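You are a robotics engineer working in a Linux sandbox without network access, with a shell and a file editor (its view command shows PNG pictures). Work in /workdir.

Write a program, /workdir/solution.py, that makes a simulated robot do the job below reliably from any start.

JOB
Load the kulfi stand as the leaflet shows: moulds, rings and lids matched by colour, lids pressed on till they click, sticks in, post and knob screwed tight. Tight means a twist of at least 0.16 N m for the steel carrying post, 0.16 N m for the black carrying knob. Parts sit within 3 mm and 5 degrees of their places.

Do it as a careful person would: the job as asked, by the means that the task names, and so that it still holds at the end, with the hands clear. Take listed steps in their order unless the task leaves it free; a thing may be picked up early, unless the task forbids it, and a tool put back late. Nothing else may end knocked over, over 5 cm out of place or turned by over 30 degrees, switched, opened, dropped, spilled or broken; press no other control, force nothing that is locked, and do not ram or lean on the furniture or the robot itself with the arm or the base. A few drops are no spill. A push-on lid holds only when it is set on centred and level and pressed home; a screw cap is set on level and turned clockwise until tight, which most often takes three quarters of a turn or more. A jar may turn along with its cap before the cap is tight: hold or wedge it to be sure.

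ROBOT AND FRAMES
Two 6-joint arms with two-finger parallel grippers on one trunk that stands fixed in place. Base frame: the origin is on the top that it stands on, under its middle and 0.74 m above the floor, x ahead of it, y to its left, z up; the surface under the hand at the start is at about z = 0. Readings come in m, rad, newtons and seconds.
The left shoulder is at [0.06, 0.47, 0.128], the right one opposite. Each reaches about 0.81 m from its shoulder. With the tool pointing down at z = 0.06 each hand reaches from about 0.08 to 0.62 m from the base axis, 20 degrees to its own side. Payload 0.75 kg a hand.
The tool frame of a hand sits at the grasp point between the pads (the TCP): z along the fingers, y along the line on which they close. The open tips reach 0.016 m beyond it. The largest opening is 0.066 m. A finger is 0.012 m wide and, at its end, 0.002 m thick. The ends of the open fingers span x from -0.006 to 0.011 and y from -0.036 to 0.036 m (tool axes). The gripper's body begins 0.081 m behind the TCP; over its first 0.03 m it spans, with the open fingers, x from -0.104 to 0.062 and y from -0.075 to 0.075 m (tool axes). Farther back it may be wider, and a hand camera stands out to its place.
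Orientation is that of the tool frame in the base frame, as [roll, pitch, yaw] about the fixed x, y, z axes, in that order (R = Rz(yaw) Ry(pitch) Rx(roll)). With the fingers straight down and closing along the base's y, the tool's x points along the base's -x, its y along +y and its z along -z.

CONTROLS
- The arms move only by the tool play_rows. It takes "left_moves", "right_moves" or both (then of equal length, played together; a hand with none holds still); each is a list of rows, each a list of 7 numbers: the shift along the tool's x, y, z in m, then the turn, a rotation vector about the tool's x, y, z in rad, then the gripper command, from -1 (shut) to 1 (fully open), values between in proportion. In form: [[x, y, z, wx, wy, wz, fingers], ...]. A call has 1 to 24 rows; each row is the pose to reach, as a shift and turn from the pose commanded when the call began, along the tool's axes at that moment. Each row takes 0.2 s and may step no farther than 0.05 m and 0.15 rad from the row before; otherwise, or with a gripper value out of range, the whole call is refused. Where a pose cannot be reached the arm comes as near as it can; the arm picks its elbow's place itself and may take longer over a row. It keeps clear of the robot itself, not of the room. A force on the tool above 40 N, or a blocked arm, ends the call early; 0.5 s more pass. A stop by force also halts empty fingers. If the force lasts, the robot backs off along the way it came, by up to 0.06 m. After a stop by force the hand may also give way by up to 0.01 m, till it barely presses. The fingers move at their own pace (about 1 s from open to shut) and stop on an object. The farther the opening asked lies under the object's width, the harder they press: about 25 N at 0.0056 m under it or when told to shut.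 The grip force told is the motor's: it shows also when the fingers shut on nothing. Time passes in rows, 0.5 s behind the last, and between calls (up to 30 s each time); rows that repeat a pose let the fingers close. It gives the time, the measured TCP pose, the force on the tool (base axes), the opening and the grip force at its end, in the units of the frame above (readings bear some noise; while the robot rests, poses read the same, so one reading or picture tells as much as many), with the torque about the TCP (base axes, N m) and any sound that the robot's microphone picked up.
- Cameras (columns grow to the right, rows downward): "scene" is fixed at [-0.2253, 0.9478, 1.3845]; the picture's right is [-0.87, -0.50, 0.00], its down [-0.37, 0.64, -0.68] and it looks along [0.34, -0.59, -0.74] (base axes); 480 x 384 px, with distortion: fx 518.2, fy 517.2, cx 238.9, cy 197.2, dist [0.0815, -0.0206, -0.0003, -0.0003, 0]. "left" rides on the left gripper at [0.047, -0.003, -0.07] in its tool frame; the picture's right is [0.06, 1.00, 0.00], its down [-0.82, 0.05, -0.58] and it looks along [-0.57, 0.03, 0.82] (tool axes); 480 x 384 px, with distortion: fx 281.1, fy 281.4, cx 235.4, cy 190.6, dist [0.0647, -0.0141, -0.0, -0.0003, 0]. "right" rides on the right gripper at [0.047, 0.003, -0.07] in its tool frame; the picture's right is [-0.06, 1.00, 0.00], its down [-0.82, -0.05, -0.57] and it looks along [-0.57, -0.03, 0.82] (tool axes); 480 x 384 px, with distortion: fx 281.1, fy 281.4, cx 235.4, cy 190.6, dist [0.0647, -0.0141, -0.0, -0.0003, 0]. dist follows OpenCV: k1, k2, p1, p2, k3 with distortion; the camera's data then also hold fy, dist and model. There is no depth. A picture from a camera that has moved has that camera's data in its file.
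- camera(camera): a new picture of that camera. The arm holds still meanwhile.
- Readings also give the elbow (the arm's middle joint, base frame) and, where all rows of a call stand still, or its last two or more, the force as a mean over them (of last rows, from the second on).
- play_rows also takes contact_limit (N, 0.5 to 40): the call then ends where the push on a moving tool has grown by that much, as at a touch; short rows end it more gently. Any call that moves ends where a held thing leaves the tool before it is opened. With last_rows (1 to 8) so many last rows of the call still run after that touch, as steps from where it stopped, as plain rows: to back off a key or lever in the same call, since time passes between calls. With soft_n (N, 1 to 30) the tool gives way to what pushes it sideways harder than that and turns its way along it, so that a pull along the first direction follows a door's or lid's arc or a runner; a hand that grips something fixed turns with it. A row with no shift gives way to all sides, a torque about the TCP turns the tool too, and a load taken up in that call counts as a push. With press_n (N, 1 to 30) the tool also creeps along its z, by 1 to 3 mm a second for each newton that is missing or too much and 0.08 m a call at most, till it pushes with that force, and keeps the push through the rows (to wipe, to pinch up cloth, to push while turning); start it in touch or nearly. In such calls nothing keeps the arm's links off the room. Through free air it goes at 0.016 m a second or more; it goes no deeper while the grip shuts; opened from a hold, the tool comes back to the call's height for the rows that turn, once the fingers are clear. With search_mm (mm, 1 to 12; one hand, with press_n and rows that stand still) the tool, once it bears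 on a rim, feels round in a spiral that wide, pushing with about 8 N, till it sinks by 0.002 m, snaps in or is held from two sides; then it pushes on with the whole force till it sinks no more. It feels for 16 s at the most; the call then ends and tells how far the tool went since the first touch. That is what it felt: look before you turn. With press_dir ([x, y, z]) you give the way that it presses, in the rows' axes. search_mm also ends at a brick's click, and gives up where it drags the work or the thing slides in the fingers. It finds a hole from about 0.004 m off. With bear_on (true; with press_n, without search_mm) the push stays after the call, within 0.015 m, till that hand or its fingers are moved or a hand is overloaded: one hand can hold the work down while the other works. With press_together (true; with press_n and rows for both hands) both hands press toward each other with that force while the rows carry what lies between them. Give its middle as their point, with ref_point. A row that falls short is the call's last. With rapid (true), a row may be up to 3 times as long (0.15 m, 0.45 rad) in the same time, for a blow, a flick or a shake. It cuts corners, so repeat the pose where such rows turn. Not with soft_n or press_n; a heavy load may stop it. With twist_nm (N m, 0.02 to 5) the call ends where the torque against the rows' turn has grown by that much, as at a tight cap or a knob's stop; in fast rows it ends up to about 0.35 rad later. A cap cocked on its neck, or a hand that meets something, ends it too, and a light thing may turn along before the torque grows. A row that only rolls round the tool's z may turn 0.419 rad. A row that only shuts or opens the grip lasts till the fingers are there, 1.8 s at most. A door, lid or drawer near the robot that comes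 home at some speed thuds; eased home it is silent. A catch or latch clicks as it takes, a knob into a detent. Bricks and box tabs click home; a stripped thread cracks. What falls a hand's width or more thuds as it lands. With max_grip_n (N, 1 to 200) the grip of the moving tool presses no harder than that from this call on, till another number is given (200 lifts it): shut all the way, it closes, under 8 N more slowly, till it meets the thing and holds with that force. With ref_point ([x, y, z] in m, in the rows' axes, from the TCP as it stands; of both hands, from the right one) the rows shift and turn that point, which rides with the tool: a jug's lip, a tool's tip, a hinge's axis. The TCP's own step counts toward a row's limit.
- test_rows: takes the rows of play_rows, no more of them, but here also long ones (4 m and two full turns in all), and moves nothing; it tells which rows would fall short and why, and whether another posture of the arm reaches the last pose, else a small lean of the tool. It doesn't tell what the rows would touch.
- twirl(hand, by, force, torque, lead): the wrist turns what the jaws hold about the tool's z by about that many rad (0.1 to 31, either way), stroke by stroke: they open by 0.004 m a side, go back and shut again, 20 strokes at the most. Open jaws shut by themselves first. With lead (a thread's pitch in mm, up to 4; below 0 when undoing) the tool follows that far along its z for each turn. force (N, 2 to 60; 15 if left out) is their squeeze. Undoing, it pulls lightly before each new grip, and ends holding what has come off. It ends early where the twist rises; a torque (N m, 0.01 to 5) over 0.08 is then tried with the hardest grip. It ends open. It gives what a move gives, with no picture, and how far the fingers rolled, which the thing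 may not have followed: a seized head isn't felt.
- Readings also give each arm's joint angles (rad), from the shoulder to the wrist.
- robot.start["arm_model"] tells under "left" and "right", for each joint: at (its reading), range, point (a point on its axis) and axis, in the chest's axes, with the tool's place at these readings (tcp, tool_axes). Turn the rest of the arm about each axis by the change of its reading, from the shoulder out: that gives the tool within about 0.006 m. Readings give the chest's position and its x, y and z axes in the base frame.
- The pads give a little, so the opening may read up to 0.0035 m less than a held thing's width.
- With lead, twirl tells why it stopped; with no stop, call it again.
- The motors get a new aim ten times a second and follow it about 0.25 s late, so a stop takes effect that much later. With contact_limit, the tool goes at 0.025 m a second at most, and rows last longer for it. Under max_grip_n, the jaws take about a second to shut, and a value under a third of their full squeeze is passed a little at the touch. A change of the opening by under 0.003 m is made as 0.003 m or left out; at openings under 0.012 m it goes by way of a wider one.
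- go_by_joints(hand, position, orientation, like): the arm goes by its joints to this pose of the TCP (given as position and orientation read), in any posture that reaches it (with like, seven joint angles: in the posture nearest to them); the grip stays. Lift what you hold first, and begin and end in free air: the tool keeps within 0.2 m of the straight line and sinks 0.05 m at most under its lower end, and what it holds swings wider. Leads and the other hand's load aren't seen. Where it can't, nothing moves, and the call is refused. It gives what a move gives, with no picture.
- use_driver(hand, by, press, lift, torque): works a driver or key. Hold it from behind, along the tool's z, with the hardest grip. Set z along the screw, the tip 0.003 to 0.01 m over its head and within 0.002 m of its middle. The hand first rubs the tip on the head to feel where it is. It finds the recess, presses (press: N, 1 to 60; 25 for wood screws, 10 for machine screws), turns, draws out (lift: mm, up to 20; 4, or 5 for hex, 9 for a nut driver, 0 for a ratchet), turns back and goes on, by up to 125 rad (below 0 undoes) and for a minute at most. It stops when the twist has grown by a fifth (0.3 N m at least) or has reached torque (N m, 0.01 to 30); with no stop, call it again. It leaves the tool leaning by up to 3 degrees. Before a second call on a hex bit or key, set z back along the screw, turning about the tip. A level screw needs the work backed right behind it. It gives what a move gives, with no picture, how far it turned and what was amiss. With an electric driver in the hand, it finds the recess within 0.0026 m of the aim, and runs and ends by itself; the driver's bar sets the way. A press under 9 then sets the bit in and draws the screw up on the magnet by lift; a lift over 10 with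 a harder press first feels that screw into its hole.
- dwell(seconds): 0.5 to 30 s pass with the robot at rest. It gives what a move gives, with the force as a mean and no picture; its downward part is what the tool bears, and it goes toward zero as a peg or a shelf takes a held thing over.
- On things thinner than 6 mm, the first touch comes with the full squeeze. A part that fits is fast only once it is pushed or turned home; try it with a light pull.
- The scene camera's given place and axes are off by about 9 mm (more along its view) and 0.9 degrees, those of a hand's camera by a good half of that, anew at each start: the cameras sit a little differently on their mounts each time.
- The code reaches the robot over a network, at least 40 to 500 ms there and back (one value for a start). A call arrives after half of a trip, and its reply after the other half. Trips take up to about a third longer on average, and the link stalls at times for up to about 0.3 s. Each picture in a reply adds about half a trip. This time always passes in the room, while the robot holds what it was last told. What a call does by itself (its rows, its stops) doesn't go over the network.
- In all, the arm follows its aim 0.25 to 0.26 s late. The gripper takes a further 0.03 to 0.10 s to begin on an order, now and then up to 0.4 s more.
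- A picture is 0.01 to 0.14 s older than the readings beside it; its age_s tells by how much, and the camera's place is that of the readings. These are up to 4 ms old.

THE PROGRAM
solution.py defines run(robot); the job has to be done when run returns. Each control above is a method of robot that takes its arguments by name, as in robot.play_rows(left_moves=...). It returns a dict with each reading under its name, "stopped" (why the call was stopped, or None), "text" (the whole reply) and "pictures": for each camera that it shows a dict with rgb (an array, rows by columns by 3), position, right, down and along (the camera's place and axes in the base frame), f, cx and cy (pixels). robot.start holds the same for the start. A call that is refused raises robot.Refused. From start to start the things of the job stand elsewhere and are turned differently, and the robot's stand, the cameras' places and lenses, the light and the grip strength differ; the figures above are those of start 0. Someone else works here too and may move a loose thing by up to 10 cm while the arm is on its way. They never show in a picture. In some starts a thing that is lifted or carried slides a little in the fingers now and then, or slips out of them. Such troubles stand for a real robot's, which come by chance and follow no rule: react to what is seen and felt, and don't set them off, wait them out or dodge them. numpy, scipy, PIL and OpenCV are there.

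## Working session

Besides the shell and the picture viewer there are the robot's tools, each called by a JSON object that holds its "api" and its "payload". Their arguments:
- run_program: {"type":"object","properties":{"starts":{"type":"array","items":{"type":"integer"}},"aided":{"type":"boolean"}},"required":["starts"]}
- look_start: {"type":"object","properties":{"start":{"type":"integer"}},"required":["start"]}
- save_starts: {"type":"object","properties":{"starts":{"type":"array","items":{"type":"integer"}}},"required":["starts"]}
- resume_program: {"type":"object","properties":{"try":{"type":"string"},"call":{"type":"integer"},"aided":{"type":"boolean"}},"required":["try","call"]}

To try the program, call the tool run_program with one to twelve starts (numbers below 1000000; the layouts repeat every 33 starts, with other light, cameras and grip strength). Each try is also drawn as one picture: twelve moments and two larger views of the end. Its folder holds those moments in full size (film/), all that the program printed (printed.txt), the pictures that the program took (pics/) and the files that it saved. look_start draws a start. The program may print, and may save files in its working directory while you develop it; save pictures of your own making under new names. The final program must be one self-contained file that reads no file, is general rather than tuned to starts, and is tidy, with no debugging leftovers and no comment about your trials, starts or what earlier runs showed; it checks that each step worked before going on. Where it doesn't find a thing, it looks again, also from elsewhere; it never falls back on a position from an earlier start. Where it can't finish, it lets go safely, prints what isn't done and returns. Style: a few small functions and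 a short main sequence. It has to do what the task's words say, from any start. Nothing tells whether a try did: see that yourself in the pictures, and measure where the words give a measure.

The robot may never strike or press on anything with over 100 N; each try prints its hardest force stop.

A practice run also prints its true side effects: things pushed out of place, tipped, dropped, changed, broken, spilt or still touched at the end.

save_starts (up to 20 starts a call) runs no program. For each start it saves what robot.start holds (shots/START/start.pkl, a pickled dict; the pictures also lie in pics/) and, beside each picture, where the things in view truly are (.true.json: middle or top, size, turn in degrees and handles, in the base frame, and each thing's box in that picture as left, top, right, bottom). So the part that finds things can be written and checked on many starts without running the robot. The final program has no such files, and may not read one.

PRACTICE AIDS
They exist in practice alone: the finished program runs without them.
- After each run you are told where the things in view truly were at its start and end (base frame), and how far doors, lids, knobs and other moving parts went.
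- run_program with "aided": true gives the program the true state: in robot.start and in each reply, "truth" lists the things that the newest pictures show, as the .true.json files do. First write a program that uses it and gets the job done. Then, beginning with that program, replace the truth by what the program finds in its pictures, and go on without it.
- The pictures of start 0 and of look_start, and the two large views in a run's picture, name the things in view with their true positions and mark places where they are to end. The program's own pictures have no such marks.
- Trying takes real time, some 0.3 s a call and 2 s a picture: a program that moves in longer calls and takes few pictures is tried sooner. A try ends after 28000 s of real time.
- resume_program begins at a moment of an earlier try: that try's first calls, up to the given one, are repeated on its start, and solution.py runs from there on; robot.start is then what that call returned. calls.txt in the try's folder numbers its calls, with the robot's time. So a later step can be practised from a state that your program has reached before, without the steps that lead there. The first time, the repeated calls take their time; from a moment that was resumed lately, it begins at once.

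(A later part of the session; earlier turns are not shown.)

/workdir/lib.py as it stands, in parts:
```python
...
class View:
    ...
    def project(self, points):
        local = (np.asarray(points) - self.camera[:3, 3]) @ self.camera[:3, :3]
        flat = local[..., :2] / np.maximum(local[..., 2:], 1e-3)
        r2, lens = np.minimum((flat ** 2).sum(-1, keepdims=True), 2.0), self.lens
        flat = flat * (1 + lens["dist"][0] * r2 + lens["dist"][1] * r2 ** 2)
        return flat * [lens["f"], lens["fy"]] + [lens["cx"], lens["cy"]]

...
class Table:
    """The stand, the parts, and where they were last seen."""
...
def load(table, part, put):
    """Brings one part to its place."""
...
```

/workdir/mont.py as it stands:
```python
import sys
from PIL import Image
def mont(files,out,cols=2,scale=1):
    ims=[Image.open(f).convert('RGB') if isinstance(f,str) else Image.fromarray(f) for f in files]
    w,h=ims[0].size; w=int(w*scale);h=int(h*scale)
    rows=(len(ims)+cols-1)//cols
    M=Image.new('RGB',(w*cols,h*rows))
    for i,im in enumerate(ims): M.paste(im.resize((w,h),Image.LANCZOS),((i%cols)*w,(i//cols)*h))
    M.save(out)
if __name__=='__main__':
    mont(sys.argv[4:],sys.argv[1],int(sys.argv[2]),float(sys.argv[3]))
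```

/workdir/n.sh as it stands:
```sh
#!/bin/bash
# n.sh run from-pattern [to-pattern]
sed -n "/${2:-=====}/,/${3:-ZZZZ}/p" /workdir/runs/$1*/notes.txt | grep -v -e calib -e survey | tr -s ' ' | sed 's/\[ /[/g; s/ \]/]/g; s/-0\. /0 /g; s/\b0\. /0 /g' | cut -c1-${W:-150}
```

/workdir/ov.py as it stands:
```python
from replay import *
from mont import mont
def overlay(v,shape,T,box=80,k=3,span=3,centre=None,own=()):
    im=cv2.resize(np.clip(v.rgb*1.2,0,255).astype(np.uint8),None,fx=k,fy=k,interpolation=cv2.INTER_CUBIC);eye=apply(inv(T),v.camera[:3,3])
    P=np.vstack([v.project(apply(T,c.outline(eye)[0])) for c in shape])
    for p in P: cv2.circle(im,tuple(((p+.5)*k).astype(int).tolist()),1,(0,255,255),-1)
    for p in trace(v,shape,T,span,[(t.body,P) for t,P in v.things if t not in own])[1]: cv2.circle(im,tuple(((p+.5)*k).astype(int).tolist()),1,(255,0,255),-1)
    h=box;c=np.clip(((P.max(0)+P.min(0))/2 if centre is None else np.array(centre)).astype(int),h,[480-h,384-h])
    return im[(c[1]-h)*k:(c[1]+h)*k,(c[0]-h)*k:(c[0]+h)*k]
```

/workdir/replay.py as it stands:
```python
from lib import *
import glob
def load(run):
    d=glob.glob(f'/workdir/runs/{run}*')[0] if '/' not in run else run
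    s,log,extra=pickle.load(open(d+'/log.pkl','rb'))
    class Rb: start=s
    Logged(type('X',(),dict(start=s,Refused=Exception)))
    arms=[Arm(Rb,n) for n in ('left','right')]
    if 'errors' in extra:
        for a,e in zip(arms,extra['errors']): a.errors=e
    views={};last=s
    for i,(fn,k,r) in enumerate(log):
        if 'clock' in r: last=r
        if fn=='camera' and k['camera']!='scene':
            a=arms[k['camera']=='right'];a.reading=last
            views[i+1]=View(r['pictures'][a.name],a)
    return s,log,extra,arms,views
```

```bash
cd /workdir; W=200 ./n.sh 026_start71 '===== post' | cut -c1-200
```

```text
 512 ===== post
 515 measure post 44 0.92 [1.4 0.7 0.4 0 0 0.] [0.5724 0.3767 0.0034]
 515 plan post cost 0.075 lean 0.05 turn -0.0
 517 measure post 41 0.85 [0.2 0.4 0.3 0 0 -0.] [0.5725 0.377 0.0037]
 521 at [1.0002 -0.8408 1.5456]
 522 grip 0.0248 33.0
 523 leave 0.0 -0.0
 525 in hand post 60 0.9 [-0.3 0.1 1.4 -11.7 17.5 0.] w 0.0248
 525 stand 1 138 0.51 [-1.3 -0.3 -0.2 0.1 -0.2 1.5] [0.3164 0.0253 -0.0002]
 528 in hand post 54 0.82 [0 0 0 -0.2 -0.6 -0.] w 0.0248
 528 stand 1 177 0.38 [0.5 -0.2 -0.5 -0.1 -0.4 -1.7] [0.3161 0.0248 -0.0005]
 531 over [-0.1098 0.6241 -0.] [0.6463 -1.5769 26.2229]
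 532 enter [-0.7918 -4.3087 18.1514] [-4.8 5.2 8.]
 533 enter [-0.607 -5.1618 18.0496] [-1.9 2.1 12.4]
 535 TROUBLE post: it did not go in
 535 leave 0.0 -0.0
 537 in hand post 61 0.91 [0.1 0 0.1 3.7 24.1 -0.] w 0.0248
 537 stand 1 138 0.49 [-0.2 0.7 -0.3 0.1 -0.2 2.4] [0.3168 0.025 -0.0003]
 540 in hand post 57 0.85 [0 0 -0.1 1.6 0.7 -0.] w 0.0248
 540 stand 1 194 0.41 [0.3 -0.3 -0.6 0 -0.4 -1.7] [0.3165 0.0247 -0.0006]
 542 over [-0.4333 -0.3208 -0.] [1.1691 -0.9739 30.4953]
 543 enter [0.2748 -4.3184 18.3514] [-2.9 6.7 5.2]
 544 enter [0.3217 -4.7729 18.4233] [-3.4 6.2 8.5]
 546 TROUBLE post: it did not go in
 546 leave 0.0 -0.0
 548 in hand post 54 0.81 [0 0 0.3 1.6 28.3 -0.] w 0.0248
 548 stand 1 135 0.48 [-0.5 -0.2 -0.2 0.1 -0.2 1.9] [0.3163 0.0251 -0.0002]
 551 in hand post 53 0.79 [0.1 0.1 -0.2 -0.3 0.3 -0.] w 0.0248
 551 stand 1 230 0.48 [0.3 0 -0.5 0.1 -0.5 -1.8] [0.3163 0.0248 -0.0005]
 556 over [1.0672 -0.4817 -0.] [-0.6942 -0.1745 22.8031]
 557 enter [-0.1346 -1.0403 11.214] [0 1.3 0.]
 558 down [0.9095 -1.1461 7.3657] [-1.7 3.9 1.]
 561 CHECKPOINT post_on
 561 screw left 0.0 5.4
 563 stand 1 137 0.4 [-0.2 0.3 0 0.1 -0.6 -1.6] [0.3166 0.0251 -0.]
 566 stand 1 112 0.46 [-0.5 -1.8 0.1 0 -0.5 -0.3] [0.3148 0.0256 0.0001]
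 566 rise 5.0 63 0.7 [0.4564 -0.6452 2.0888]
 570 regrip [-0.3888 -0.4471 0.9445] [4.6441 4.6401]
 573 gripped 46 0.72 [0.4661 -0.6971 2.5346] [3.242 0.0396 4.6034]
 575 stroke False 5.3961 [-0.3 0.11 0.13] [1.9 -1.9 1.3] 0.0248 [-1.1441 -0.1607 -0.]
 580 stand 1 94 0.4 [-0.6 1.2 0.2 -0.1 -0.3 5.9] [0.3152 0.0261 0.0002]
 580 rise 3.9265 62 0.7 [0.3352 -0.7208 2.3468]
 585 regrip [-0.6895 0.6221 -1.2503] [3.3926 -0.5042]
 588 gripped 49 0.75 [0.2966 -0.5075 2.319] [2.4709 0.1237 4.3571]
 590 stroke False 10.795 [-0.06 0.18 0.09] [0.6 -1.6 -0.2] 0.0248 [-1.3326 0.2027 -0.]
 595 stand 1 112 0.5 [-0.4 1. 0.1 -0.1 -0.4 2.4] [0.3153 0.0266 0.0001]
 595 rise 2.8524 62 0.69 [0.4616 -0.5316 2.2278]
 599 regrip [-0.4423 0.6496 -0.3504] [-0.7667 -5.8173]
 602 gripped 53 0.82 [0.2296 -0.7761 2.4053] [1.7638 0.1286 5.4784]
 604 stroke False 16.1964 [-0.19 0.13 0.1] [2.5 -4.1 0.9] 0.0248 [-0.5006 -0.0051 -0.]
 609 stand 1 111 0.48 [-0.2 0.3 0.2 0 -0.4 0.5] [0.3152 0.0267 0.0002]
 609 rise 1.7778 64 0.71 [0.3549 -0.5856 2.2187]
 612 regrip [-0.7042 -0.2576 0.4068] [-1.4356 -2.0599]
 615 gripped 50 0.76 [0.1844 -0.7058 2.305] [3.0667 0.1294 4.9779]
 617 stroke False 21.5996 [-0.25 0.06 0.1] [-5.3 7. -3.8] 0.0248 [-2.2527 -0.2921 -0.]
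 622 stand 1 108 0.48 [-0.3 1.1 0.2 0 -0.6 -2.4] [0.3147 0.0268 0.0002]
 622 rise 0.7029 65 0.72 [0.3537 -0.6415 2.3746]
 625 regrip [0.5071 -0.3818 -0.3183] [-0.9487 -4.8544]
 628 gripped 48 0.75 [0.5178 -0.6444 2.5798] [3.4204 0.0109 4.7748]
 630 ! play_rows stopped in row 4 (left hand): the torque grew by the amount asked; the commanded pose is now the measured one {}
 630 stroke True 25.0177 [-0.12 0.01 -0.32] [-1.7 3.5 -0.2] 0.0248 [1.1407 -2.4317 -0.]
 637 stand 7 83 0.37 [-2.8 1.9 0 0.2 -0.6 19.7] [0.3175 0.0278 0.]
 637 rise 0.0229 68 0.77 [0.1251 -0.2 2.0704]
 642 regrip [-1.0556 -0.1284 -0.7177] [-5.769 -6.5538]
 645 gripped 51 0.78 [0.0164 -0.0352 1.9731] [4.1173 -0.2825 6.227]
 648 tighten 0.0805 [0.24]
 651 CHECKPOINT post
 651 ===== knob
 653 measure knob 86 0.93 [2.4 0.6 1.3 0 0 -0.] [0.4534 0.3706 0.0013]
 653 plan knob cost 0.42 lean 0.1 turn -0.9
 655 measure knob 83 0.89 [0.2 -1.4 -1.3 0 0 0.] [0.4536 0.3693 -0.]
 658 at [0.1496 -0.575 1.4285]
 659 grip 0.0313 33.5
 660 leave 0.0 -0.0
 662 in hand knob 33 1.0 [0.6 0 -0.3 -0.4 0.3 0.] w 0.0313
 662 stand 1 132 0.52 [-0.8 -0.1 -0.1 0.1 -0.2 7.5] [0.3174 0.0286 -0.0001]
 665 in hand knob 32 0.89 [-0.1 0 0 -1.1 0.2 0.] w 0.0313
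 665 stand 1 213 0.46 [0.5 -0.1 -0.5 0.1 -0.4 -0.8] [0.3174 0.0281 -0.0005]
 667 over [0.7698 0.0766 0.] [-1.1178 0.5257 21.6176]
 668 enter [-0.6163 -2.1199 17.2632] [0.9 -0.2 5.1]
 669 enter [-0.5965 -2.2026 17.2623] [-0.7 0.6 6.6]
 671 TROUBLE knob: it did not go in
 671 leave 0.0 -0.0
 673 in hand knob 32 0.97 [0 0 0 -0.4 0.1 -0.] w 0.0313
 673 stand 1 124 0.49 [-0.6 0.2 -0.1 0 -0.3 -0.5] [0.3175 0.0287 -0.0001]
 676 in hand knob 33 0.92 [-0.1 0 0.1 -0.9 -0.1 -0.] w 0.0313
 676 stand 7 184 0.4 [0.1 -0.3 0.1 0.1 -0.3 1.8] [0.3173 0.0287 0.0001]
 678 over [-0.7376 0.3611 0.] [0.1646 0.631 25.896]
 679 enter [1.5691 -2.1139 16.9291] [-5.7 7.6 2.8]
 680 enter [1.7335 -2.4741 16.7946] [-4.4 6.8 7.1]
 682 TROUBLE knob: it did not go in
 682 leave 0.0 -0.0
 684 in hand knob 32 0.97 [0.1 0 -0.1 -0.2 0.1 0.] w 0.0313
 684 stand 1 130 0.5 [0.1 0.4 -0.1 0 -0.2 0.2] [0.3176 0.0286 -0.0001]
 687 in hand knob 32 0.89 [-0.1 0 0.1 -0.8 -0.3 -0.] w 0.0313
 687 stand 7 178 0.38 [-0.4 -0.4 0.3 0 -0.2 -0.2] [0.3173 0.0289 0.0003]
 687 over [0.2319 0.5128 0.] [-0.7101 0.3094 23.9702]
 688 enter [-1.4791 -0.4854 16.6609] [-3.6 4.2 5.3]
 689 enter [-1.4134 -0.6772 16.6531] [-0.2 1.4 10.7]
 691 TROUBLE knob: it did not go in
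 691 leave 0.0 -0.0
 693 in hand knob 33 0.97 [0.1 0 -0.1 0.2 0.2 0.] w 0.0313
 693 stand 1 126 0.49 [0.2 0.3 -0.1 0.1 -0.1 1.2] [0.3175 0.0287 -0.0001]
 696 in hand knob 35 0.97 [0 0 0 -0.8 0.3 0.] w 0.0313
 696 stand 1 193 0.41 [0.6 -0.1 -0.5 0 -0.4 -1.8] [0.3175 0.0281 -0.0005]
 698 over [0.3164 -0.6342 0.] [-0.7033 1.3041 22.4384]
 699 enter [0.417 -1.1709 17.5092] [-0.3 1.4 7.6]
 700 enter [0.4525 -1.2372 17.497] [-0.7 2.8 8.4]
 702 TROUBLE knob: it did not go in
 702 leave 0.0 -0.0
 704 in hand knob 33 0.97 [0 0 0 0.2 0.4 0.] w 0.0313
 704 stand 1 127 0.49 [-0.7 0.2 0 0.1 -0.2 -0.1] [0.3176 0.0289 -0.]
 707 in hand knob 35 0.97 [-0.1 0 0.1 -1.1 -0.2 -0.] w 0.0313
 707 stand 1 180 0.38 [0.8 -0.2 -0.4 0.1 -0.3 -0.2] [0.3174 0.0281 -0.0004]
 708 over [0.548 0.0888 0.] [-0.9733 0.6426 23.0582]
 709 enter [-1.2025 0.8717 17.4274] [-2.6 2.2 8.5]
 710 enter [-1.1774 0.6542 17.4135] [-0.7 2. 10.]
 712 TROUBLE knob: it did not go in
 712 leave 0.0 -0.0
 714 in hand knob 32 0.97 [0.1 0 0 0.3 0.1 -0.] w 0.0313
 714 stand 1 126 0.49 [-0.5 0.2 -0.1 0.1 -0.2 0.4] [0.3177 0.0286 -0.0001]
 717 in hand knob 33 0.92 [-0.1 0 0 -0.7 0.2 0.] w 0.0313
 717 stand 1 194 0.42 [0.6 0.1 -0.4 0.2 -0.4 -2.2] [0.3177 0.028 -0.0004]
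 718 over [0.2649 -0.1161 0.] [-0.6499 0.778 22.3148]
 719 enter [-0.5137 -0.3224 15.6209] [-5.9 9.2 -1.4]
 720 enter [0.0662 0.3825 10.9023] [-5.5 12.5 -1.5]
 721 down [0.1655 0.3727 10.9089] [-6.4 12.2 -3.7]
 724 CHECKPOINT knob_on
 724 screw left 0.0 5.4
 726 stand 1 148 0.43 [0 -0.5 -0.1 0.2 -0.4 -2.3] [0.3173 0.0281 -0.0001]
 729 stand 7 100 0.39 [-0.9 -1.6 0.2 0.1 -0.4 -0.4] [0.3157 0.029 0.0002]
 729 rise 11.0 64 0.74 [0.9714 -0.7443 -0.4734]
 731 regrip [-0.0969 -0.6688 0.5168] [-5.8995 3.0389]
 734 gripped 38 0.81 [0.6974 -0.8655 -0.521] [4.1365 -0.0145 8.6661]
 736 stroke False 5.4091 [-0.18 0.06 0.07] [-4.4 3.9 0.1] 0.0324 [-5.8127 -1.8755 -0.]
 741 stand 7 82 0.34 [-0.6 0.6 0 0.1 -0.4 -39.9] [0.3123 0.0283 0.]
 741 rise 9.9239 64 0.75 [0.5893 -0.4396 -0.2662]
 746 regrip [0.0944 -0.5505 1.0593] [-2.3241 1.4079]
 749 gripped 38 0.84 [0.3358 -0.2074 -0.1726] [-0.024 0.2551 10.2935]
 751 stroke False 10.7998 [-0.22 0.18 0.11] [0.1 -0.7 -0.3] 0.0324 [0.7958 0.516 -0.]
 756 stand 1 96 0.4 [0.4 -0.6 0.1 0.2 -0.3 0.1] [0.3122 0.0283 0.0001]
 756 rise 8.8514 63 0.76 [0.6607 -0.565 -0.1364]
 758 regrip [-0.2387 0.6426 0.076] [-1.459 -10.6348]
 761 gripped 35 0.76 [0.2745 -0.1899 -0.3784] [1.279 -0.0107 11.046]
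 763 stroke False 16.1961 [-0.27 0.21 0.08] [0 0.1 -0.4] 0.0328 [0.1597 -0.3801 -0.]
 768 stand 1 99 0.39 [-0.5 0 0.1 0 -0.3 0.] [0.3124 0.0285 0.0001]
 768 rise 7.7779 66 0.77 [0.5434 -0.4694 -0.2659]
 772 regrip [-0.4774 -0.042 -0.2442] [1.3404 3.4794]
 775 gripped 34 0.87 [0.4077 -0.5373 -0.3804] [2.6827 -0.0354 8.2967]
 777 stroke False 21.5964 [-0.37 0.02 0.1] [-2. 2.2 -0.1] 0.0317 [-1.1 -0.7781 -0.]
 782 stand 1 95 0.4 [-0.3 0.6 0.1 0.1 -0.3 -1.1] [0.3122 0.0282 0.0001]
 782 rise 6.7035 64 0.76 [0.5522 -0.3493 -0.3289]
 785 regrip [-0.0569 0.213 0.461] [1.6203 -4.9126]
 788 gripped 32 0.8 [0.3735 -0.0471 -0.4269] [2.3012 0.0098 8.0428]
 790 stroke False 27.0009 [-0.37 0.13 0.11] [-3.4 6.1 0.6] 0.0328 [-0.7113 -0.3464 -0.]
 795 stand 1 89 0.39 [-0.4 0.3 0.1 0.1 -0.4 0.4] [0.312 0.0284 0.0001]
 795 rise 5.6283 63 0.76 [0.6173 -0.5198 -0.2512]
 801 regrip [-0.0881 -0.0431 -0.5632] [0.8814 -0.2365]
 804 gripped 36 0.9 [0.6119 0.0207 -0.3271] [2.3852 0.0474 8.7561]
 806 stroke False 32.4015 [-0.32 0.24 0.15] [4.2 -7.2 3.] 0.0317 [-0.3705 -1.4307 -0.]
 811 stand 1 97 0.42 [-1.1 0.3 0.2 0.1 -0.5 0.3] [0.312 0.0284 0.0002]
 811 rise 4.5539 72 0.85 [0.5763 -0.4116 -0.2252]
 816 regrip [-0.0259 0.4013 -1.8944] [-1.4888 -3.924]
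 819 gripped 34 0.79 [0.1401 -0.2383 -0.2139] [1.2086 0.0452 8.9384]
 821 stroke False 37.8065 [-0.37 0.19 0.1] [-2.5 3.7 -0.1] 0.0328 [-0.1929 -0.0938 -0.]
 826 stand 1 91 0.44 [-0.3 0.2 0 0.1 -0.3 -1.] [0.3122 0.0286 -0.]
 826 rise 3.4786 68 0.82 [0.493 -0.4422 -0.3426]
 831 regrip [0.2457 0.1378 -1.2264] [1.6966 -10.4051]
 834 gripped 37 0.82 [0.1387 -0.3714 -0.0523] [1.377 -0.0419 9.9504]
 835 ! play_rows stopped in row 9 (left hand): the torque grew by the amount asked; the commanded pose is now the measured one {}
 835 stroke True 38.7335 [0.1 0.06 -0.25] [0.2 0.7 0.3] 0.0328 [0.427 0.2128 -0.]
 842 stand 1 109 0.42 [0.9 0.9 -0.2 0.1 -0.4 0.1] [0.3133 0.0279 -0.0002]
 842 rise 3.2942 59 0.67 [0.1343 0.3844 0.1941]
 844 regrip [-0.4797 -0.0909 -0.3006] [4.1326 -3.6597]
 847 gripped 41 0.85 [0.5721 -0.0046 0.1797] [4.8186 -0.0056 7.5341]
 856 tighten 0.0504 [0.2 0.18 0.23]
 859 CHECKPOINT knob
```

View /workdir/runs/026_start71/film.png

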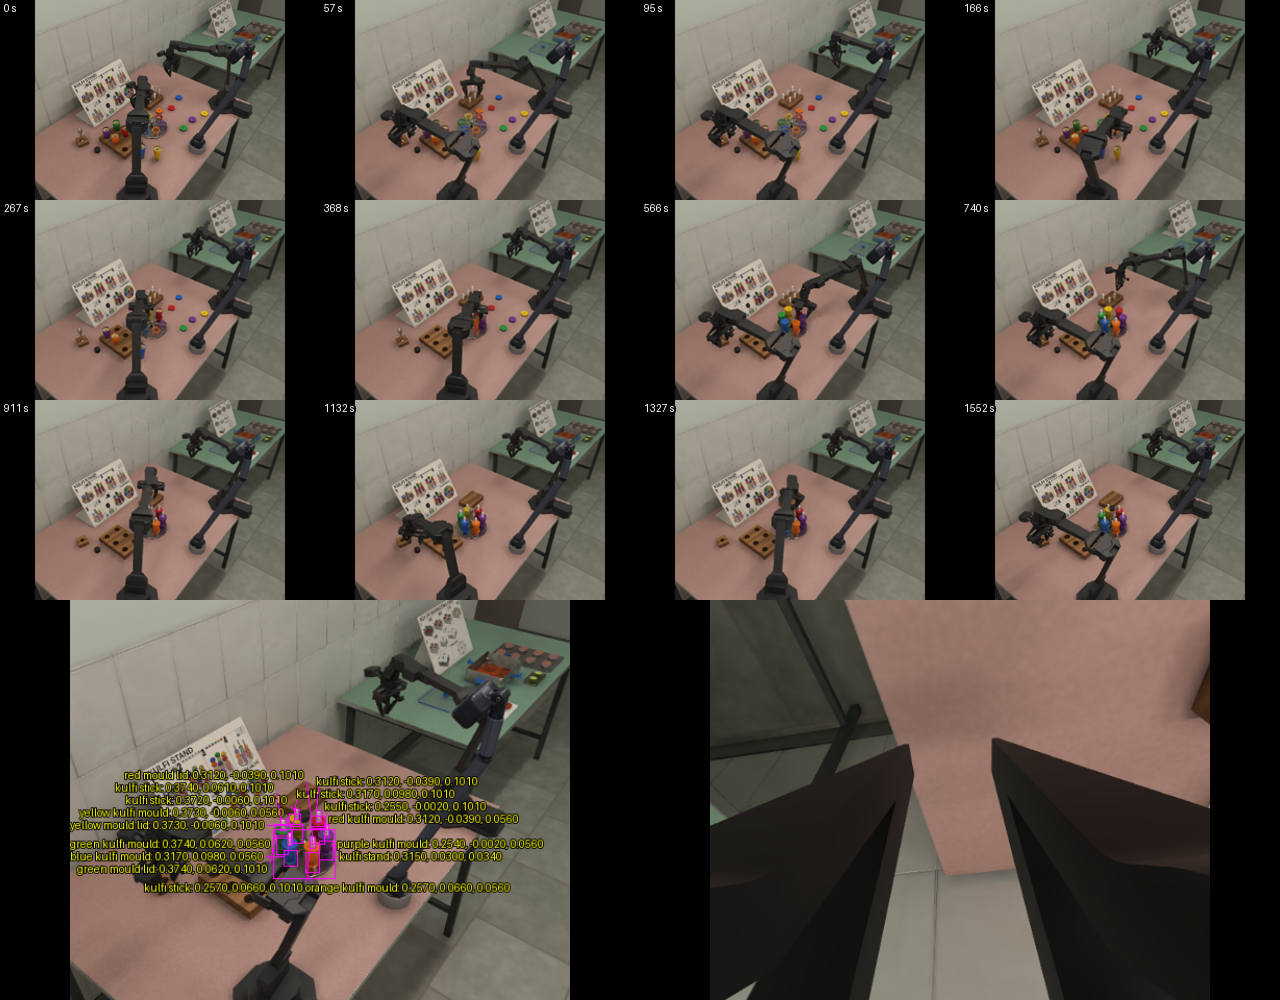

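```bash
cd /workdir
wc -l runs/026_start49/notes.txt; du -sh runs/026_*; df -h /workdir | tail -1; W=170 ./n.sh 026_start49 '===== post' > /tmp/n49.txt; head -50 /tmp/n49.txt; grep -c stroke /tmp/n49.txt; grep -e stroke -e tighten /tmp/n49.txt | awk 'NR<12 || NR%150==0' | cut -c1-170; tail -22 /tmp/n49.txt
```

```text
2894 runs/026_start49/notes.txt
876M	runs/026_start49
194M	runs/026_start67
163M	runs/026_start71
183M	runs/026_start84
/dev/vda        252G  4.3G   77G   6% /
 573 ===== post
 576 measure post 47 0.98 [-1.4 0.3 1.6 0 0 0.] [0.4916 0.3343 0.0046]
 576 plan post cost 0.6 lean 0.4 turn -0.0
 578 measure post 34 0.71 [1.6 -0.6 -0.2 0 0 -0.] [0.4932 0.3337 0.0044]
 582 at [1.2189 -0.8568 -0.1152]
 583 grip 0.0252 21.2
 584 leave 0.0 -0.0
 586 in hand post 50 0.88 [-1.5 0.1 2.5 -19.6 15.6 0.] w 0.0252
 586 stand 1 178 0.51 [0.2 0 -0.3 -0.1 0 -1.1] [0.4131 -0.0246 -0.0003]
 589 in hand post 52 0.91 [-0.1 0.1 0 0.7 0 -0.] w 0.0252
 589 stand 1 266 0.45 [-0.3 0 -0.5 0.3 0.6 -4.8] [0.413 -0.0249 -0.0005]
 590 over [0.3382 0.543 -0.] [0.1029 -1.1752 24.3654]
 591 enter [-1.0896 -0.3708 10.7135] [0.6 0.4 0.8]
 592 down [-1.4357 -0.8437 7.0851] [-3.2 5.2 -1.]
 595 CHECKPOINT post_on
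 595 screw right 0.15 1.8
 598 stand 1 127 0.43 [-0.4 0.7 -0.1 -0.1 -0.1 0.9] [0.4122 -0.0252 -0.0001]
 601 stand 1 97 0.41 [0.7 0 -0.6 -0.2 -0.1 3.8] [0.4124 -0.0245 -0.0006]
 601 rise 5.0 56 0.62 [0.2882 -0.3745 3.0169]
 608 regrip [0.0409 -0.3377 1.6484] [-41.719 146.5797]
 611 gripped 48 0.71 [0.2875 -0.693 2.9108] [3.9976 0.2732 4.3194]
 612 stroke False 1.8047 [0.19 -0.08 0.1] [-5.9 -8.8 -2.3] 0.0251 [2.4141 -1.1869 0.]
 616 stand 1 106 0.42 [0.3 1.7 -0.7 -0.2 -0.2 0.4] [0.4126 -0.0246 -0.0007]
 616 rise 4.641 66 0.72 [0.2368 -0.4361 2.898]
 619 regrip [0.9807 -0.207 -0.4404] [-35.0973 145.1795]
 622 gripped 55 0.81 [0.1052 -0.585 2.9199] [3.8713 0.2049 2.9567]
 623 stroke False 3.6117 [0.24 -0.08 0.1] [-6.8 -10. -0.3] 0.0251 [1.63 -1.3244 -0.]
 627 stand 1 103 0.44 [0.6 1.5 -0.7 -0.2 -0.3 -0.2] [0.4123 -0.0246 -0.0007]
 627 rise 4.2815 61 0.66 [0.3926 -0.4826 3.0579]
 631 regrip [-0.9161 -0.3466 0.9635] [-25.4483 146.8671]
 634 gripped 52 0.78 [0.204 -0.7978 2.8945] [2.8471 0.2592 4.5831]
 635 stroke False 5.4049 [-0.02 -0.04 0.16] [-0.6 -0.3 0.5] 0.0251 [-0.5417 0.202 0.]
 639 stand 1 95 0.41 [-0.5 -0.4 -0.6 -0.2 -0.2 0.1] [0.4122 -0.025 -0.0006]
 639 rise 3.9247 65 0.71 [0.2822 -0.5043 3.0299]
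 643 regrip [0.3511 0.4148 1.1403] [-37.3918 139.7053]
 646 gripped 56 0.82 [0.5315 -0.3114 2.976] [1.7165 0.1495 3.9685]
 647 stroke False 7.1975 [-0.13 0.06 0.12] [2.8 4.6 4.7] 0.0251 [-0.9221 1.6067 -0.]
 651 stand 7 87 0.38 [-0.4 -0.9 -0.7 -0.2 -0.2 1.4] [0.4124 -0.0245 -0.0007]
 651 rise 3.5681 59 0.65 [0.2186 -0.4236 2.8442]
 660 regrip [0.1902 0.6184 0.003] [-31.6653 139.1996]
 663 gripped 55 0.81 [0.243 -0.6091 3.0183] [4.0941 0.2926 6.4705]
 664 stroke False 9.0002 [0.19 -0.1 0.1] [-6.9 -10.4 -0.2] 0.0252 [0.8097 -0.6386 -0.]
 668 stand 1 101 0.41 [0.1 0.5 -0.6 -0.3 -0.1 -1.7] [0.4125 -0.0247 -0.0006]
 668 rise 3.2095 68 0.74 [0.3365 -0.4903 3.0373]
 672 regrip [0.2121 0.3624 -0.5328] [-33.0716 144.8818]
 675 gripped 51 0.75 [0.214 -0.2882 3.0369] [3.5329 0.254 5.8073]
 676 stroke False 10.8026 [0.18 -0.08 0.13] [-8.3 -11.7 -0.5] 0.0251 [0.0583 -0.5675 -0.]
 680 stand 1 104 0.44 [0.2 0.3 -0.7 -0.2 -0.2 0.2] [0.4123 -0.0249 -0.0007]
 680 rise 2.8509 68 0.74 [0.2765 -0.4213 2.8394]
 685 regrip [0.5632 0.6618 -0.9138] [-37.1856 137.6708]
231
 612 stroke False 1.8047 [0.19 -0.08 0.1] [-5.9 -8.8 -2.3] 0.0251 [2.4141 -1.1869 0.]
 623 stroke False 3.6117 [0.24 -0.08 0.1] [-6.8 -10. -0.3] 0.0251 [1.63 -1.3244 -0.]
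 635 stroke False 5.4049 [-0.02 -0.04 0.16] [-0.6 -0.3 0.5] 0.0251 [-0.5417 0.202 0.]
 647 stroke False 7.1975 [-0.13 0.06 0.12] [2.8 4.6 4.7] 0.0251 [-0.9221 1.6067 -0.]
 664 stroke False 9.0002 [0.19 -0.1 0.1] [-6.9 -10.4 -0.2] 0.0252 [0.8097 -0.6386 -0.]
 676 stroke False 10.8026 [0.18 -0.08 0.13] [-8.3 -11.7 -0.5] 0.0251 [0.0583 -0.5675 -0.]
 689 stroke False 12.6019 [0.16 -0.2 0.07] [-5. -8.6 0.7] 0.0251 [0.2834 0.8501 0.]
 702 stroke False 14.4039 [0.16 0.04 0.12] [-6.2 -8.5 0.1] 0.0251 [1.9557 -1.9797 -0.]
 712 stroke False 16.2088 [0.01 0.08 0.1] [-4.8 -7.6 0.] 0.0251 [2.8556 -2.6191 -0.]
 722 stroke False 18.0091 [-0.03 0.05 0.1] [-1.9 -3.1 2.4] 0.0251 [0.7393 -0.3606 -0.]
 737 stroke False 19.8064 [0.08 -0.03 0.08] [-6.7 -9.2 0.1] 0.0251 [-0.0473 1.2508 0.]
5304 stroke True 28.7847 [0.08 0 -0.18] [-7.2 -8.2 -0.8] 0.0251 [-0.0369 -0.0629 0.]
10301 tighten -0.0754 [-0.11 -0.1 -0.11 -0.17 -0.19 -0.23 -0.27 -0.23 -0.24 -0.21 -0.21 -0.21 -0.17 -0.17]
15002 stroke True 56.7167 [0.1 0 -0.3] [-2. -3.3 0.] 0.0251 [0.534 -0.4838 0.]
15009 stand 1 117 0.42 [0 -0.3 -0.2 0.1 -0.2 -1.5] [0.407 -0.038 -0.0002]
15009 rise 0.0 58 0.64 [0.0579 0.0006 1.846]
15012 regrip [0.3337 -0.5355 1.3] [39.938 42.6246]
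15015 gripped 47 0.7 [-0.3697 -0.5306 2.2254] [3.4758 0.3703 5.2724]
15057 tighten -0.0606 [-0.21 -0.21 -0.2 -0.15 -0.15 -0.08 -0.15 -0.16 -0.22 -0.21 -0.2 -0.17 -0.21 -0.2]
15059 TROUBLE post: the right arm cannot reach
15059 screw right 0.05 2.2
15061 stand 1 149 0.47 [-0.3 -0.2 -0.5 0.1 -0.2 2.1] [0.4072 -0.0383 -0.0005]
15064 stand 7 89 0.35 [0.7 0.6 -0.6 -0.2 -0.3 0.2] [0.4066 -0.0376 -0.0006]
15064 rise 0.0 59 0.66 [0.3037 0.2183 2.2145]
15067 regrip [-0.2418 0.2566 0.8044] [-11.9027 46.538]
15070 gripped 51 0.77 [0.5536 -0.346 2.8619] [4.029 0.1232 3.6876]
15071 ! play_rows stopped in row 3 (right hand): the torque grew by the amount asked; the commanded pose is now the measured one {}
15071 stroke True 56.7845 [0.01 0.02 -0.29] [-4.3 -3.7 -0.1] 0.0251 [0.2188 -0.4012 -0.]
15078 stand 1 118 0.45 [-0.3 -0.1 -0.2 0 -0.2 -1.] [0.4069 -0.0382 -0.0002]
15078 rise 0.0 67 0.74 [-0.0327 -0.1703 1.9691]
15081 regrip [-0.1956 0.211 1.4255] [37.8778 35.1468]
15084 gripped 50 0.74 [-0.157 -0.1284 2.1182] [2.8229 0.2612 5.7003]
15126 tighten -0.0512 [-0.22 -0.21 -0.15 -0.16 -0.14 -0.12 -0.12 -0.07 -0.1 -0.05 -0.03 -0.04 -0.04 -0.03]
15128 TROUBLE post: the right arm cannot reach
15128 FAILED giving up on the post
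```

```bash
cd /workdir && ls -l --time-style=full-iso runs/026_start71/*.pkl runs/026_start49/*.pkl runs/026_start67/*.pkl runs/026_start84/log.pkl | cut -c24-; head -3 runs/026_start71/calls.txt; rm runs/026_start49/pics/*; python3 - <<'E'
import pickle
s=pickle.load(open('shots/0/start.pkl','rb'))
print(s['arm_model']['right']['axis'],s['arm_model']['right']['tool_axes'])
E
W=170 ./n.sh 026_start84 '===== post' | grep -v -e gripped -e rise -e regrip | cut -c1-170; nproc; uptime
```

```text
t   1720246 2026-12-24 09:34:29.043343553 +0000 runs/026_start49/cp_lids.pkl
t   1720160 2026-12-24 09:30:03.827378232 +0000 runs/026_start49/cp_moulds.pkl
t   1720314 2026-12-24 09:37:41.589053578 +0000 runs/026_start49/cp_post_on.pkl
t   1720242 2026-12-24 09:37:16.139239703 +0000 runs/026_start49/cp_sticks.pkl
t   1720157 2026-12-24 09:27:16.893739583 +0000 runs/026_start49/cp_surveyed.pkl
t 607243706 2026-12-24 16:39:34.104574772 +0000 runs/026_start49/log.pkl
t   1727292 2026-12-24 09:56:20.339707330 +0000 runs/026_start67/cp_knob.pkl
t   1727282 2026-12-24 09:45:13.979458076 +0000 runs/026_start67/cp_knob_on.pkl
t   1727260 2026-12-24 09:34:26.427480113 +0000 runs/026_start67/cp_lids.pkl
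t   1727260 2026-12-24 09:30:16.037835553 +0000 runs/026_start67/cp_moulds.pkl
t   1727281 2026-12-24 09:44:19.222947114 +0000 runs/026_start67/cp_post.pkl
t   1727263 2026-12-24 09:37:52.971584689 +0000 runs/026_start67/cp_post_on.pkl
t   1727268 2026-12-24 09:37:22.958660911 +0000 runs/026_start67/cp_sticks.pkl
t   1727261 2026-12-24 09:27:23.595387341 +0000 runs/026_start67/cp_surveyed.pkl
t 125031097 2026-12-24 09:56:22.757661179 +0000 runs/026_start67/log.pkl
t   1732758 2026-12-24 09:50:51.560256949 +0000 runs/026_start71/cp_knob.pkl
t   1732740 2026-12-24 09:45:02.831761420 +0000 runs/026_start71/cp_knob_on.pkl
t   1732712 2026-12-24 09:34:18.789720636 +0000 runs/026_start71/cp_lids.pkl
t   1732709 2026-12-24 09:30:39.258190262 +0000 runs/026_start71/cp_moulds.pkl
t   1732742 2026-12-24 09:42:36.770115278 +0000 runs/026_start71/cp_post.pkl
t   1732716 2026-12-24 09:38:50.939012544 +0000 runs/026_start71/cp_post_on.pkl
t   1732711 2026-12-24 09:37:36.577046740 +0000 runs/026_start71/cp_sticks.pkl
t   1732711 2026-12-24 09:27:28.453739064 +0000 runs/026_start71/cp_surveyed.pkl
t 105860760 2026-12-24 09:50:53.677675957 +0000 runs/026_start71/log.pkl
t 122094819 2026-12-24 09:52:50.981670689 +0000 runs/026_start84/log.pkl
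1 2.5 s play_rows
2 5.6 s play_rows
3 6.0 s camera
[[0.0, 0.0, 1.0], [-0.5897, 0.8076, 0.0], [0.0, 0.0, 0.0], [-0.5897, 0.8076, 0.0], [0.7524, 0.5493, 0.3635], [-0.5893, 0.8079, -0.0012], [-0.0131, -0.0111, -0.9999]] [[-0.9999, -0.0026, 0.0124], [-0.0027, 0.9999, -0.0111], [-0.0123, -0.0111, -0.9999]]
 518 ===== post
 521 measure post 45 0.94 [1.8 -0.6 2.3 0 0 0.] [0.5518 0.4534 0.0053]
 521 plan post cost 0.15 lean 0.1 turn -0.0
 523 measure post 42 0.88 [-0.3 0 1.2 0 0 0.] [0.5515 0.4534 0.0065]
 526 at [0.1459 -0.8449 2.2562]
 527 grip 0.0249 33.3
 528 leave 0.0 -0.0
 530 in hand post 60 0.9 [-0.4 0.2 2. -17.9 12.7 0.] w 0.0249
 530 stand 1 130 0.53 [0 -0.9 -0.3 -0.1 -0.1 -8.4] [0.409 0.0794 -0.0003]
 533 in hand post 54 0.81 [0.2 -0.3 -0.3 3.6 1.7 -0.] w 0.0249
 533 stand 1 219 0.51 [0.1 0.1 -0.8 -0.2 -0.4 1.8] [0.4091 0.0793 -0.0008]
 534 over [-0.306 0.0887 -0.] [1.1485 -1.054 28.3997]
 535 enter [3.3439 -1.5939 18.4025] [-1.1 1.4 6.4]
 536 enter [4.7012 -3.1733 18.0885] [-3.5 3.7 8.7]
 538 TROUBLE post: it did not go in
 538 leave 0.0 -0.0
 540 in hand post 61 0.91 [0.2 0.2 0.1 -1.3 44. 0.] w 0.0249
 540 stand 1 121 0.49 [0.1 0.2 -0.3 -0.1 -0.2 -2.5] [0.4093 0.0793 -0.0003]
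 543 in hand post 53 0.79 [-0.2 -0.1 -1.8 11.6 4.1 -0.] w 0.0249
 543 stand 1 207 0.49 [-0.1 -0.1 -0.8 -0.1 -0.4 3.9] [0.4092 0.0794 -0.0008]
 548 over [-0.2298 -0.6974 -0.] [1.0288 -0.2217 27.7392]
 549 enter [-1.5308 1.073 10.4236] [-3.9 5.6 -1.3]
 550 down [-1.085 3.2032 7.8385] [-7. 8.4 0.7]
 553 CHECKPOINT post_on
 553 screw left 0.0 5.4
 555 stand 7 118 0.38 [-0.2 0.7 -0.4 0.1 -0.3 -6.] [0.4098 0.0797 -0.0004]
 558 stand 7 96 0.39 [1.3 -1.4 0 0.3 0.1 5.8] [0.4087 0.0781 -0.]
 566 stroke False 5.3989 [-0.16 0.04 0.05] [-1.5 1.4 -0.4] 0.0249 [-0.1116 0.0567 -0.]
 571 stand 7 98 0.39 [0.3 0.1 0 0.3 0 0.6] [0.4088 0.0779 -0.]
 578 stroke False 10.7991 [-0.1 0 0.07] [0.2 -0.8 0.8] 0.0249 [1.1495 1.2765 -0.]
 583 stand 7 80 0.32 [0.8 -1.2 0 0.3 -0.1 1.1] [0.4085 0.0778 0.]
 586 refind False
 586 stand 1 100 0.52 [-0.1 -1.3 0 -0.1 -0.1 3.4] [0.4083 0.0787 0.]
 589 TROUBLE post: the stand has been moved
 589 screw left 0.0 5.4
 591 stand 7 116 0.38 [-0.4 1.6 -0.3 0.2 -0.3 -7.9] [0.4097 0.0794 -0.0003]
 594 stand 7 89 0.38 [1. -1.3 0 0.3 0 3.] [0.4087 0.0782 0.]
 602 stroke False 16.1978 [-0.16 0.06 0.08] [-5. 5.5 -0.1] 0.0249 [0.6863 0.8536 -0.]
 607 stand 7 92 0.36 [0.5 -0.7 0 0.3 0 0.] [0.4086 0.0781 -0.]
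 617 stroke False 21.5979 [-0.1 0.21 0.09] [2.3 -3.3 2.3] 0.0249 [-0.7176 -0.0291 -0.]
 622 stand 7 85 0.34 [0.2 0.5 -0.1 0.3 0.1 -0.2] [0.4086 0.078 -0.0001]
 633 ! play_rows stopped in row 4 (left hand): the torque grew by the amount asked; the commanded pose is now the measured one {}
 633 stroke True 25.0267 [0.08 0.01 -0.29] [1.8 -1.1 0.5] 0.0249 [-0.7539 4.3896 -0.]
 640 stand 7 86 0.36 [2. 1.4 -0.5 0 -0.2 -4.3] [0.4098 0.0794 -0.0005]
 648 tighten 0.0575 [0.3]
 651 CHECKPOINT post
 651 ===== knob
 653 measure knob 87 0.95 [-0.3 -1.1 1.9 0 0 0.] [0.2377 0.4439 0.0019]
 653 plan knob cost 0.15 lean 0.1 turn -0.0
 655 measure knob 10 0.11 [-0.1 1.4 -6.5 0 0 -0.] [0.2376 0.4454 -0.0046]
 655 TROUBLE knob: it has been moved
 657 measure knob 4 0.04 [-1.8 4.5 -0.1 0 0 -0.] [0.236 0.4484 0.0019]
 679 measure knob 85 0.92 [-0.4 1. 2.1 0 0 -0.] [0.2916 0.419 0.0021]
 679 plan knob cost 0.1858 lean 0.1 turn -0.0
 681 measure knob 80 0.87 [0.2 0.6 0.3 0 0 0.] [0.2918 0.4196 0.0024]
 684 at [0.39 0.4765 0.2801]
 685 grip 0.0328 33.3
 686 leave 0.0 -0.0
 688 in hand knob 38 0.79 [1.4 -0.2 -0.7 0.1 -1. -0.] w 0.0328
 688 stand 1 116 0.5 [0.1 -1.2 -0.1 0 -0.1 5.1] [0.4086 0.0791 -0.0001]
 691 in hand knob 39 0.83 [-0.1 0 0.1 -2.2 -0.5 0.] w 0.0328
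 691 stand 1 190 0.44 [-0.1 0.5 -0.5 0.1 -0.2 -2.9] [0.4091 0.0793 -0.0005]
 692 over [0.1589 0.2316 0.] [-0.8936 0.5835 25.7777]
 693 enter [-0.2634 -0.1012 10.6752] [-1.3 0.6 2.9]
 694 down [-0.2609 -0.2012 10.6717] [-1.4 1.8 3.9]
 697 CHECKPOINT knob_on
 697 screw left 0.0 5.4
 699 stand 1 128 0.41 [-0.1 0.7 -0.5 -0.1 -0.2 -3.4] [0.4098 0.0795 -0.0005]
 702 stand 7 78 0.31 [0.8 -1.2 -0.3 0.2 -0.1 4.3] [0.4088 0.0785 -0.0003]
 705 refind False
 705 stand 1 90 0.51 [0.3 -1.4 0 0 -0.1 9.1] [0.4085 0.079 0.]
 708 TROUBLE knob: the stand has been moved
 708 screw left 0.0 5.4
 710 stand 1 129 0.41 [0 1.2 -0.4 0 -0.2 -7.3] [0.4096 0.0792 -0.0004]
 713 stand 7 81 0.33 [0.8 -0.9 -0.2 0.2 -0.2 2.3] [0.4089 0.0783 -0.0002]
 722 stroke False 5.4012 [0.07 0.25 0.1] [4.7 -6.3 6.6] 0.0328 [0.5369 0.2636 -0.]
 727 stand 7 109 0.39 [0.3 -0.6 -0.1 0.2 -0.1 3.1] [0.4087 0.078 -0.0001]
 735 stroke False 10.7995 [-0.11 -0.21 0.11] [-2.9 1.1 -1.9] 0.0321 [0.9489 1.0532 -0.]
 740 stand 7 93 0.35 [0.6 -0.9 0 0.3 -0.2 -0.8] [0.4086 0.078 -0.]
 747 stroke False 16.1939 [-0.07 -0.01 0.08] [-1.6 1.3 0.5] 0.0317 [0.4055 1.346 -0.]
 752 stand 7 95 0.38 [0.6 -0.4 -0.1 0.2 0 -0.9] [0.4086 0.0783 -0.0001]
 764 stroke False 21.5953 [-0.07 -0.04 0.07] [-3.4 3.1 0.5] 0.033 [0.8461 1.2747 -0.]
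 769 stand 7 97 0.38 [0.7 -0.8 -0.2 0.3 0 -0.3] [0.4085 0.0783 -0.0002]
 776 stroke False 26.9972 [0.26 0.08 0.13] [6.2 -6.2 3.6] 0.0317 [0.9863 0.7539 -0.]
 781 stand 7 105 0.4 [0.7 -0.7 0 0.2 -0.1 0.8] [0.4087 0.078 -0.]
 791 stroke False 32.397 [0.32 -0.01 0.06] [7.7 -9.1 5.3] 0.0326 [0.972 0.9082 -0.]
 796 stand 7 95 0.37 [0.3 -0.8 -0.1 0.3 -0.1 -1.4] [0.4086 0.0782 -0.0001]
 804 stroke False 37.7905 [0.08 -0.08 0.29] [5.8 -6.2 3.3] 0.0317 [1.2874 0.0906 -0.]
 809 stand 7 89 0.37 [-0.3 -0.8 -0.1 0.3 -0.1 -0.2] [0.4087 0.0784 -0.0001]
 816 ! play_rows stopped in row 3 (left hand): the torque grew by the amount asked; the commanded pose is now the measured one {}
 816 stroke True 37.9063 [0 -0.03 -0.31] [4.1 -3.1 3.] 0.0319 [0.0587 -0.977 -0.]
 824 stand 1 105 0.42 [-1.5 0.8 -0.3 0 -0.3 -1.1] [0.4092 0.0794 -0.0003]
 832 tighten 0.0879 [0.28]
 834 TROUBLE knob: the left arm cannot reach
 834 screw left 0.0 5.4
 836 stand 1 143 0.47 [-0.2 0.3 -0.4 0 -0.4 -2.3] [0.4095 0.0797 -0.0004]
 839 stand 7 75 0.33 [1.2 -1.1 -0.2 0.2 0 1.7] [0.4086 0.0783 -0.0002]
 848 ! play_rows stopped in row 2 (left hand): the torque grew by the amount asked; the commanded pose is now the measured one {}
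 848 stroke True 37.9311 [0.16 0.05 -0.13] [2.2 -0.3 0.9] 0.0321 [-0.0445 -0.0852 -0.]
 856 stand 1 97 0.4 [-0.8 1.3 -0.4 0 -0.3 -1.2] [0.4097 0.0793 -0.0004]
 869 tighten 0.0655 [0.32]
 871 TROUBLE knob: the left arm cannot reach
 871 screw left 0.0 5.4
 873 stand 1 133 0.46 [-0.5 -0.2 -0.4 -0.1 -0.2 -1.9] [0.4094 0.0797 -0.0004]
 876 stand 1 87 0.38 [1.3 -1.2 -0.2 0.3 0 4.1] [0.4085 0.0782 -0.0002]
 882 ! play_rows stopped in row 2 (left hand): the torque grew by the amount asked; the commanded pose is now the measured one {}
 882 stroke True 37.9609 [0.15 0.04 -0.21] [6.3 -6.5 5.] 0.0323 [0.1868 -0.2417 -0.]
 890 stand 1 94 0.4 [-1.2 1.5 -0.4 0 -0.2 -4.] [0.4098 0.0795 -0.0004]
 904 tighten 0.0682 [0.3]
 906 TROUBLE knob: the left arm cannot reach
 906 screw left 0.0 5.4
 908 stand 1 144 0.47 [-0.1 -0.3 -0.4 0 -0.4 1.5] [0.4094 0.0795 -0.0004]
 911 stand 7 84 0.36 [1.1 -1. -0.1 0.3 -0.1 2.1] [0.4087 0.0783 -0.0001]
 919 ! play_rows stopped in row 3 (left hand): the torque grew by the amount asked; the commanded pose is now the measured one {}
 919 stroke True 38.0031 [0.07 -0.02 -0.37] [1.2 -0.5 1.5] 0.0315 [-0.178 0.9399 -0.]
 927 stand 1 101 0.4 [-0.5 0.8 -0.4 0.1 -0.4 -1.] [0.4093 0.0796 -0.0004]
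 937 tighten 0.0543 [0.25]
 939 TROUBLE knob: the left arm cannot reach
 939 screw left 0.0 5.4
 941 stand 1 124 0.41 [0.1 0 -0.4 0 -0.2 1.5] [0.4093 0.0795 -0.0004]
 944 stand 7 75 0.36 [0.9 -0.7 -0.2 0.2 -0.2 -1.7] [0.4088 0.0784 -0.0002]
 952 ! play_rows stopped in row 3 (left hand): the torque grew by the amount asked; the commanded pose is now the measured one {}
 952 stroke True 38.0538 [-0.09 -0.11 -0.35] [1.2 -0.6 2.1] 0.0321 [0.1521 -0.5539 -0.]
 960 stand 1 100 0.4 [-1.6 1. -0.4 0 -0.3 -1.9] [0.4096 0.0798 -0.0004]
 973 tighten 0.0717 [0.26]
 975 TROUBLE knob: the left arm cannot reach
 975 FAILED giving up on the knob
2
 16:51:51 up 10:38,  0 users,  load average: 0.05, 0.03, 0.00
```

```bash
cd /workdir && rm runs/026_start49/log.pkl && cat > rp3.py <<'E'
from ov import *
def load3(run):
    s,log,extra,arms,V=load('/workdir/runs/'+run)
    table=Table(arms); P={t.name:t for t in (table.stand,*table.parts)}
    for kind,name,vs,start,a,res in extra['rec']:
        for i,th in vs:
            if i in V: V[i].things=[(P[n],T) for n,T in th]
    return log,extra,table,V,P
def crop(v,point,h=60,k=4,gain=1.3):
    im=cv2.resize(np.clip(v.lens['rgb']*gain,0,255).astype(np.uint8),None,fx=k,fy=k,interpolation=cv2.INTER_CUBIC)
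    c=np.clip(v.project(np.array(point)).astype(int),h,[480-h,384-h])
    return im[(c[1]-h)*k:(c[1]+h)*k,(c[0]-h)*k:(c[0]+h)*k]
E
cat > t1.py <<'E'
from rp3 import *
ims=[]
log,extra,table,V,P=load3('026_start71')
for i,z in ((525,.07),(528,.07),(662,.16),(665,.14)): ims.append(crop(V[i],(.3165,.026,z)))
log,extra,table,V,P=load3('026_start84')
for i,z in ((530,.07),(533,.07),(688,.16),(691,.14)): ims.append(crop(V[i],(.409,.079,z)))
mont(ims,'v/a.png',4,1)
E
python3 t1.py
```

```text
(no output)
```

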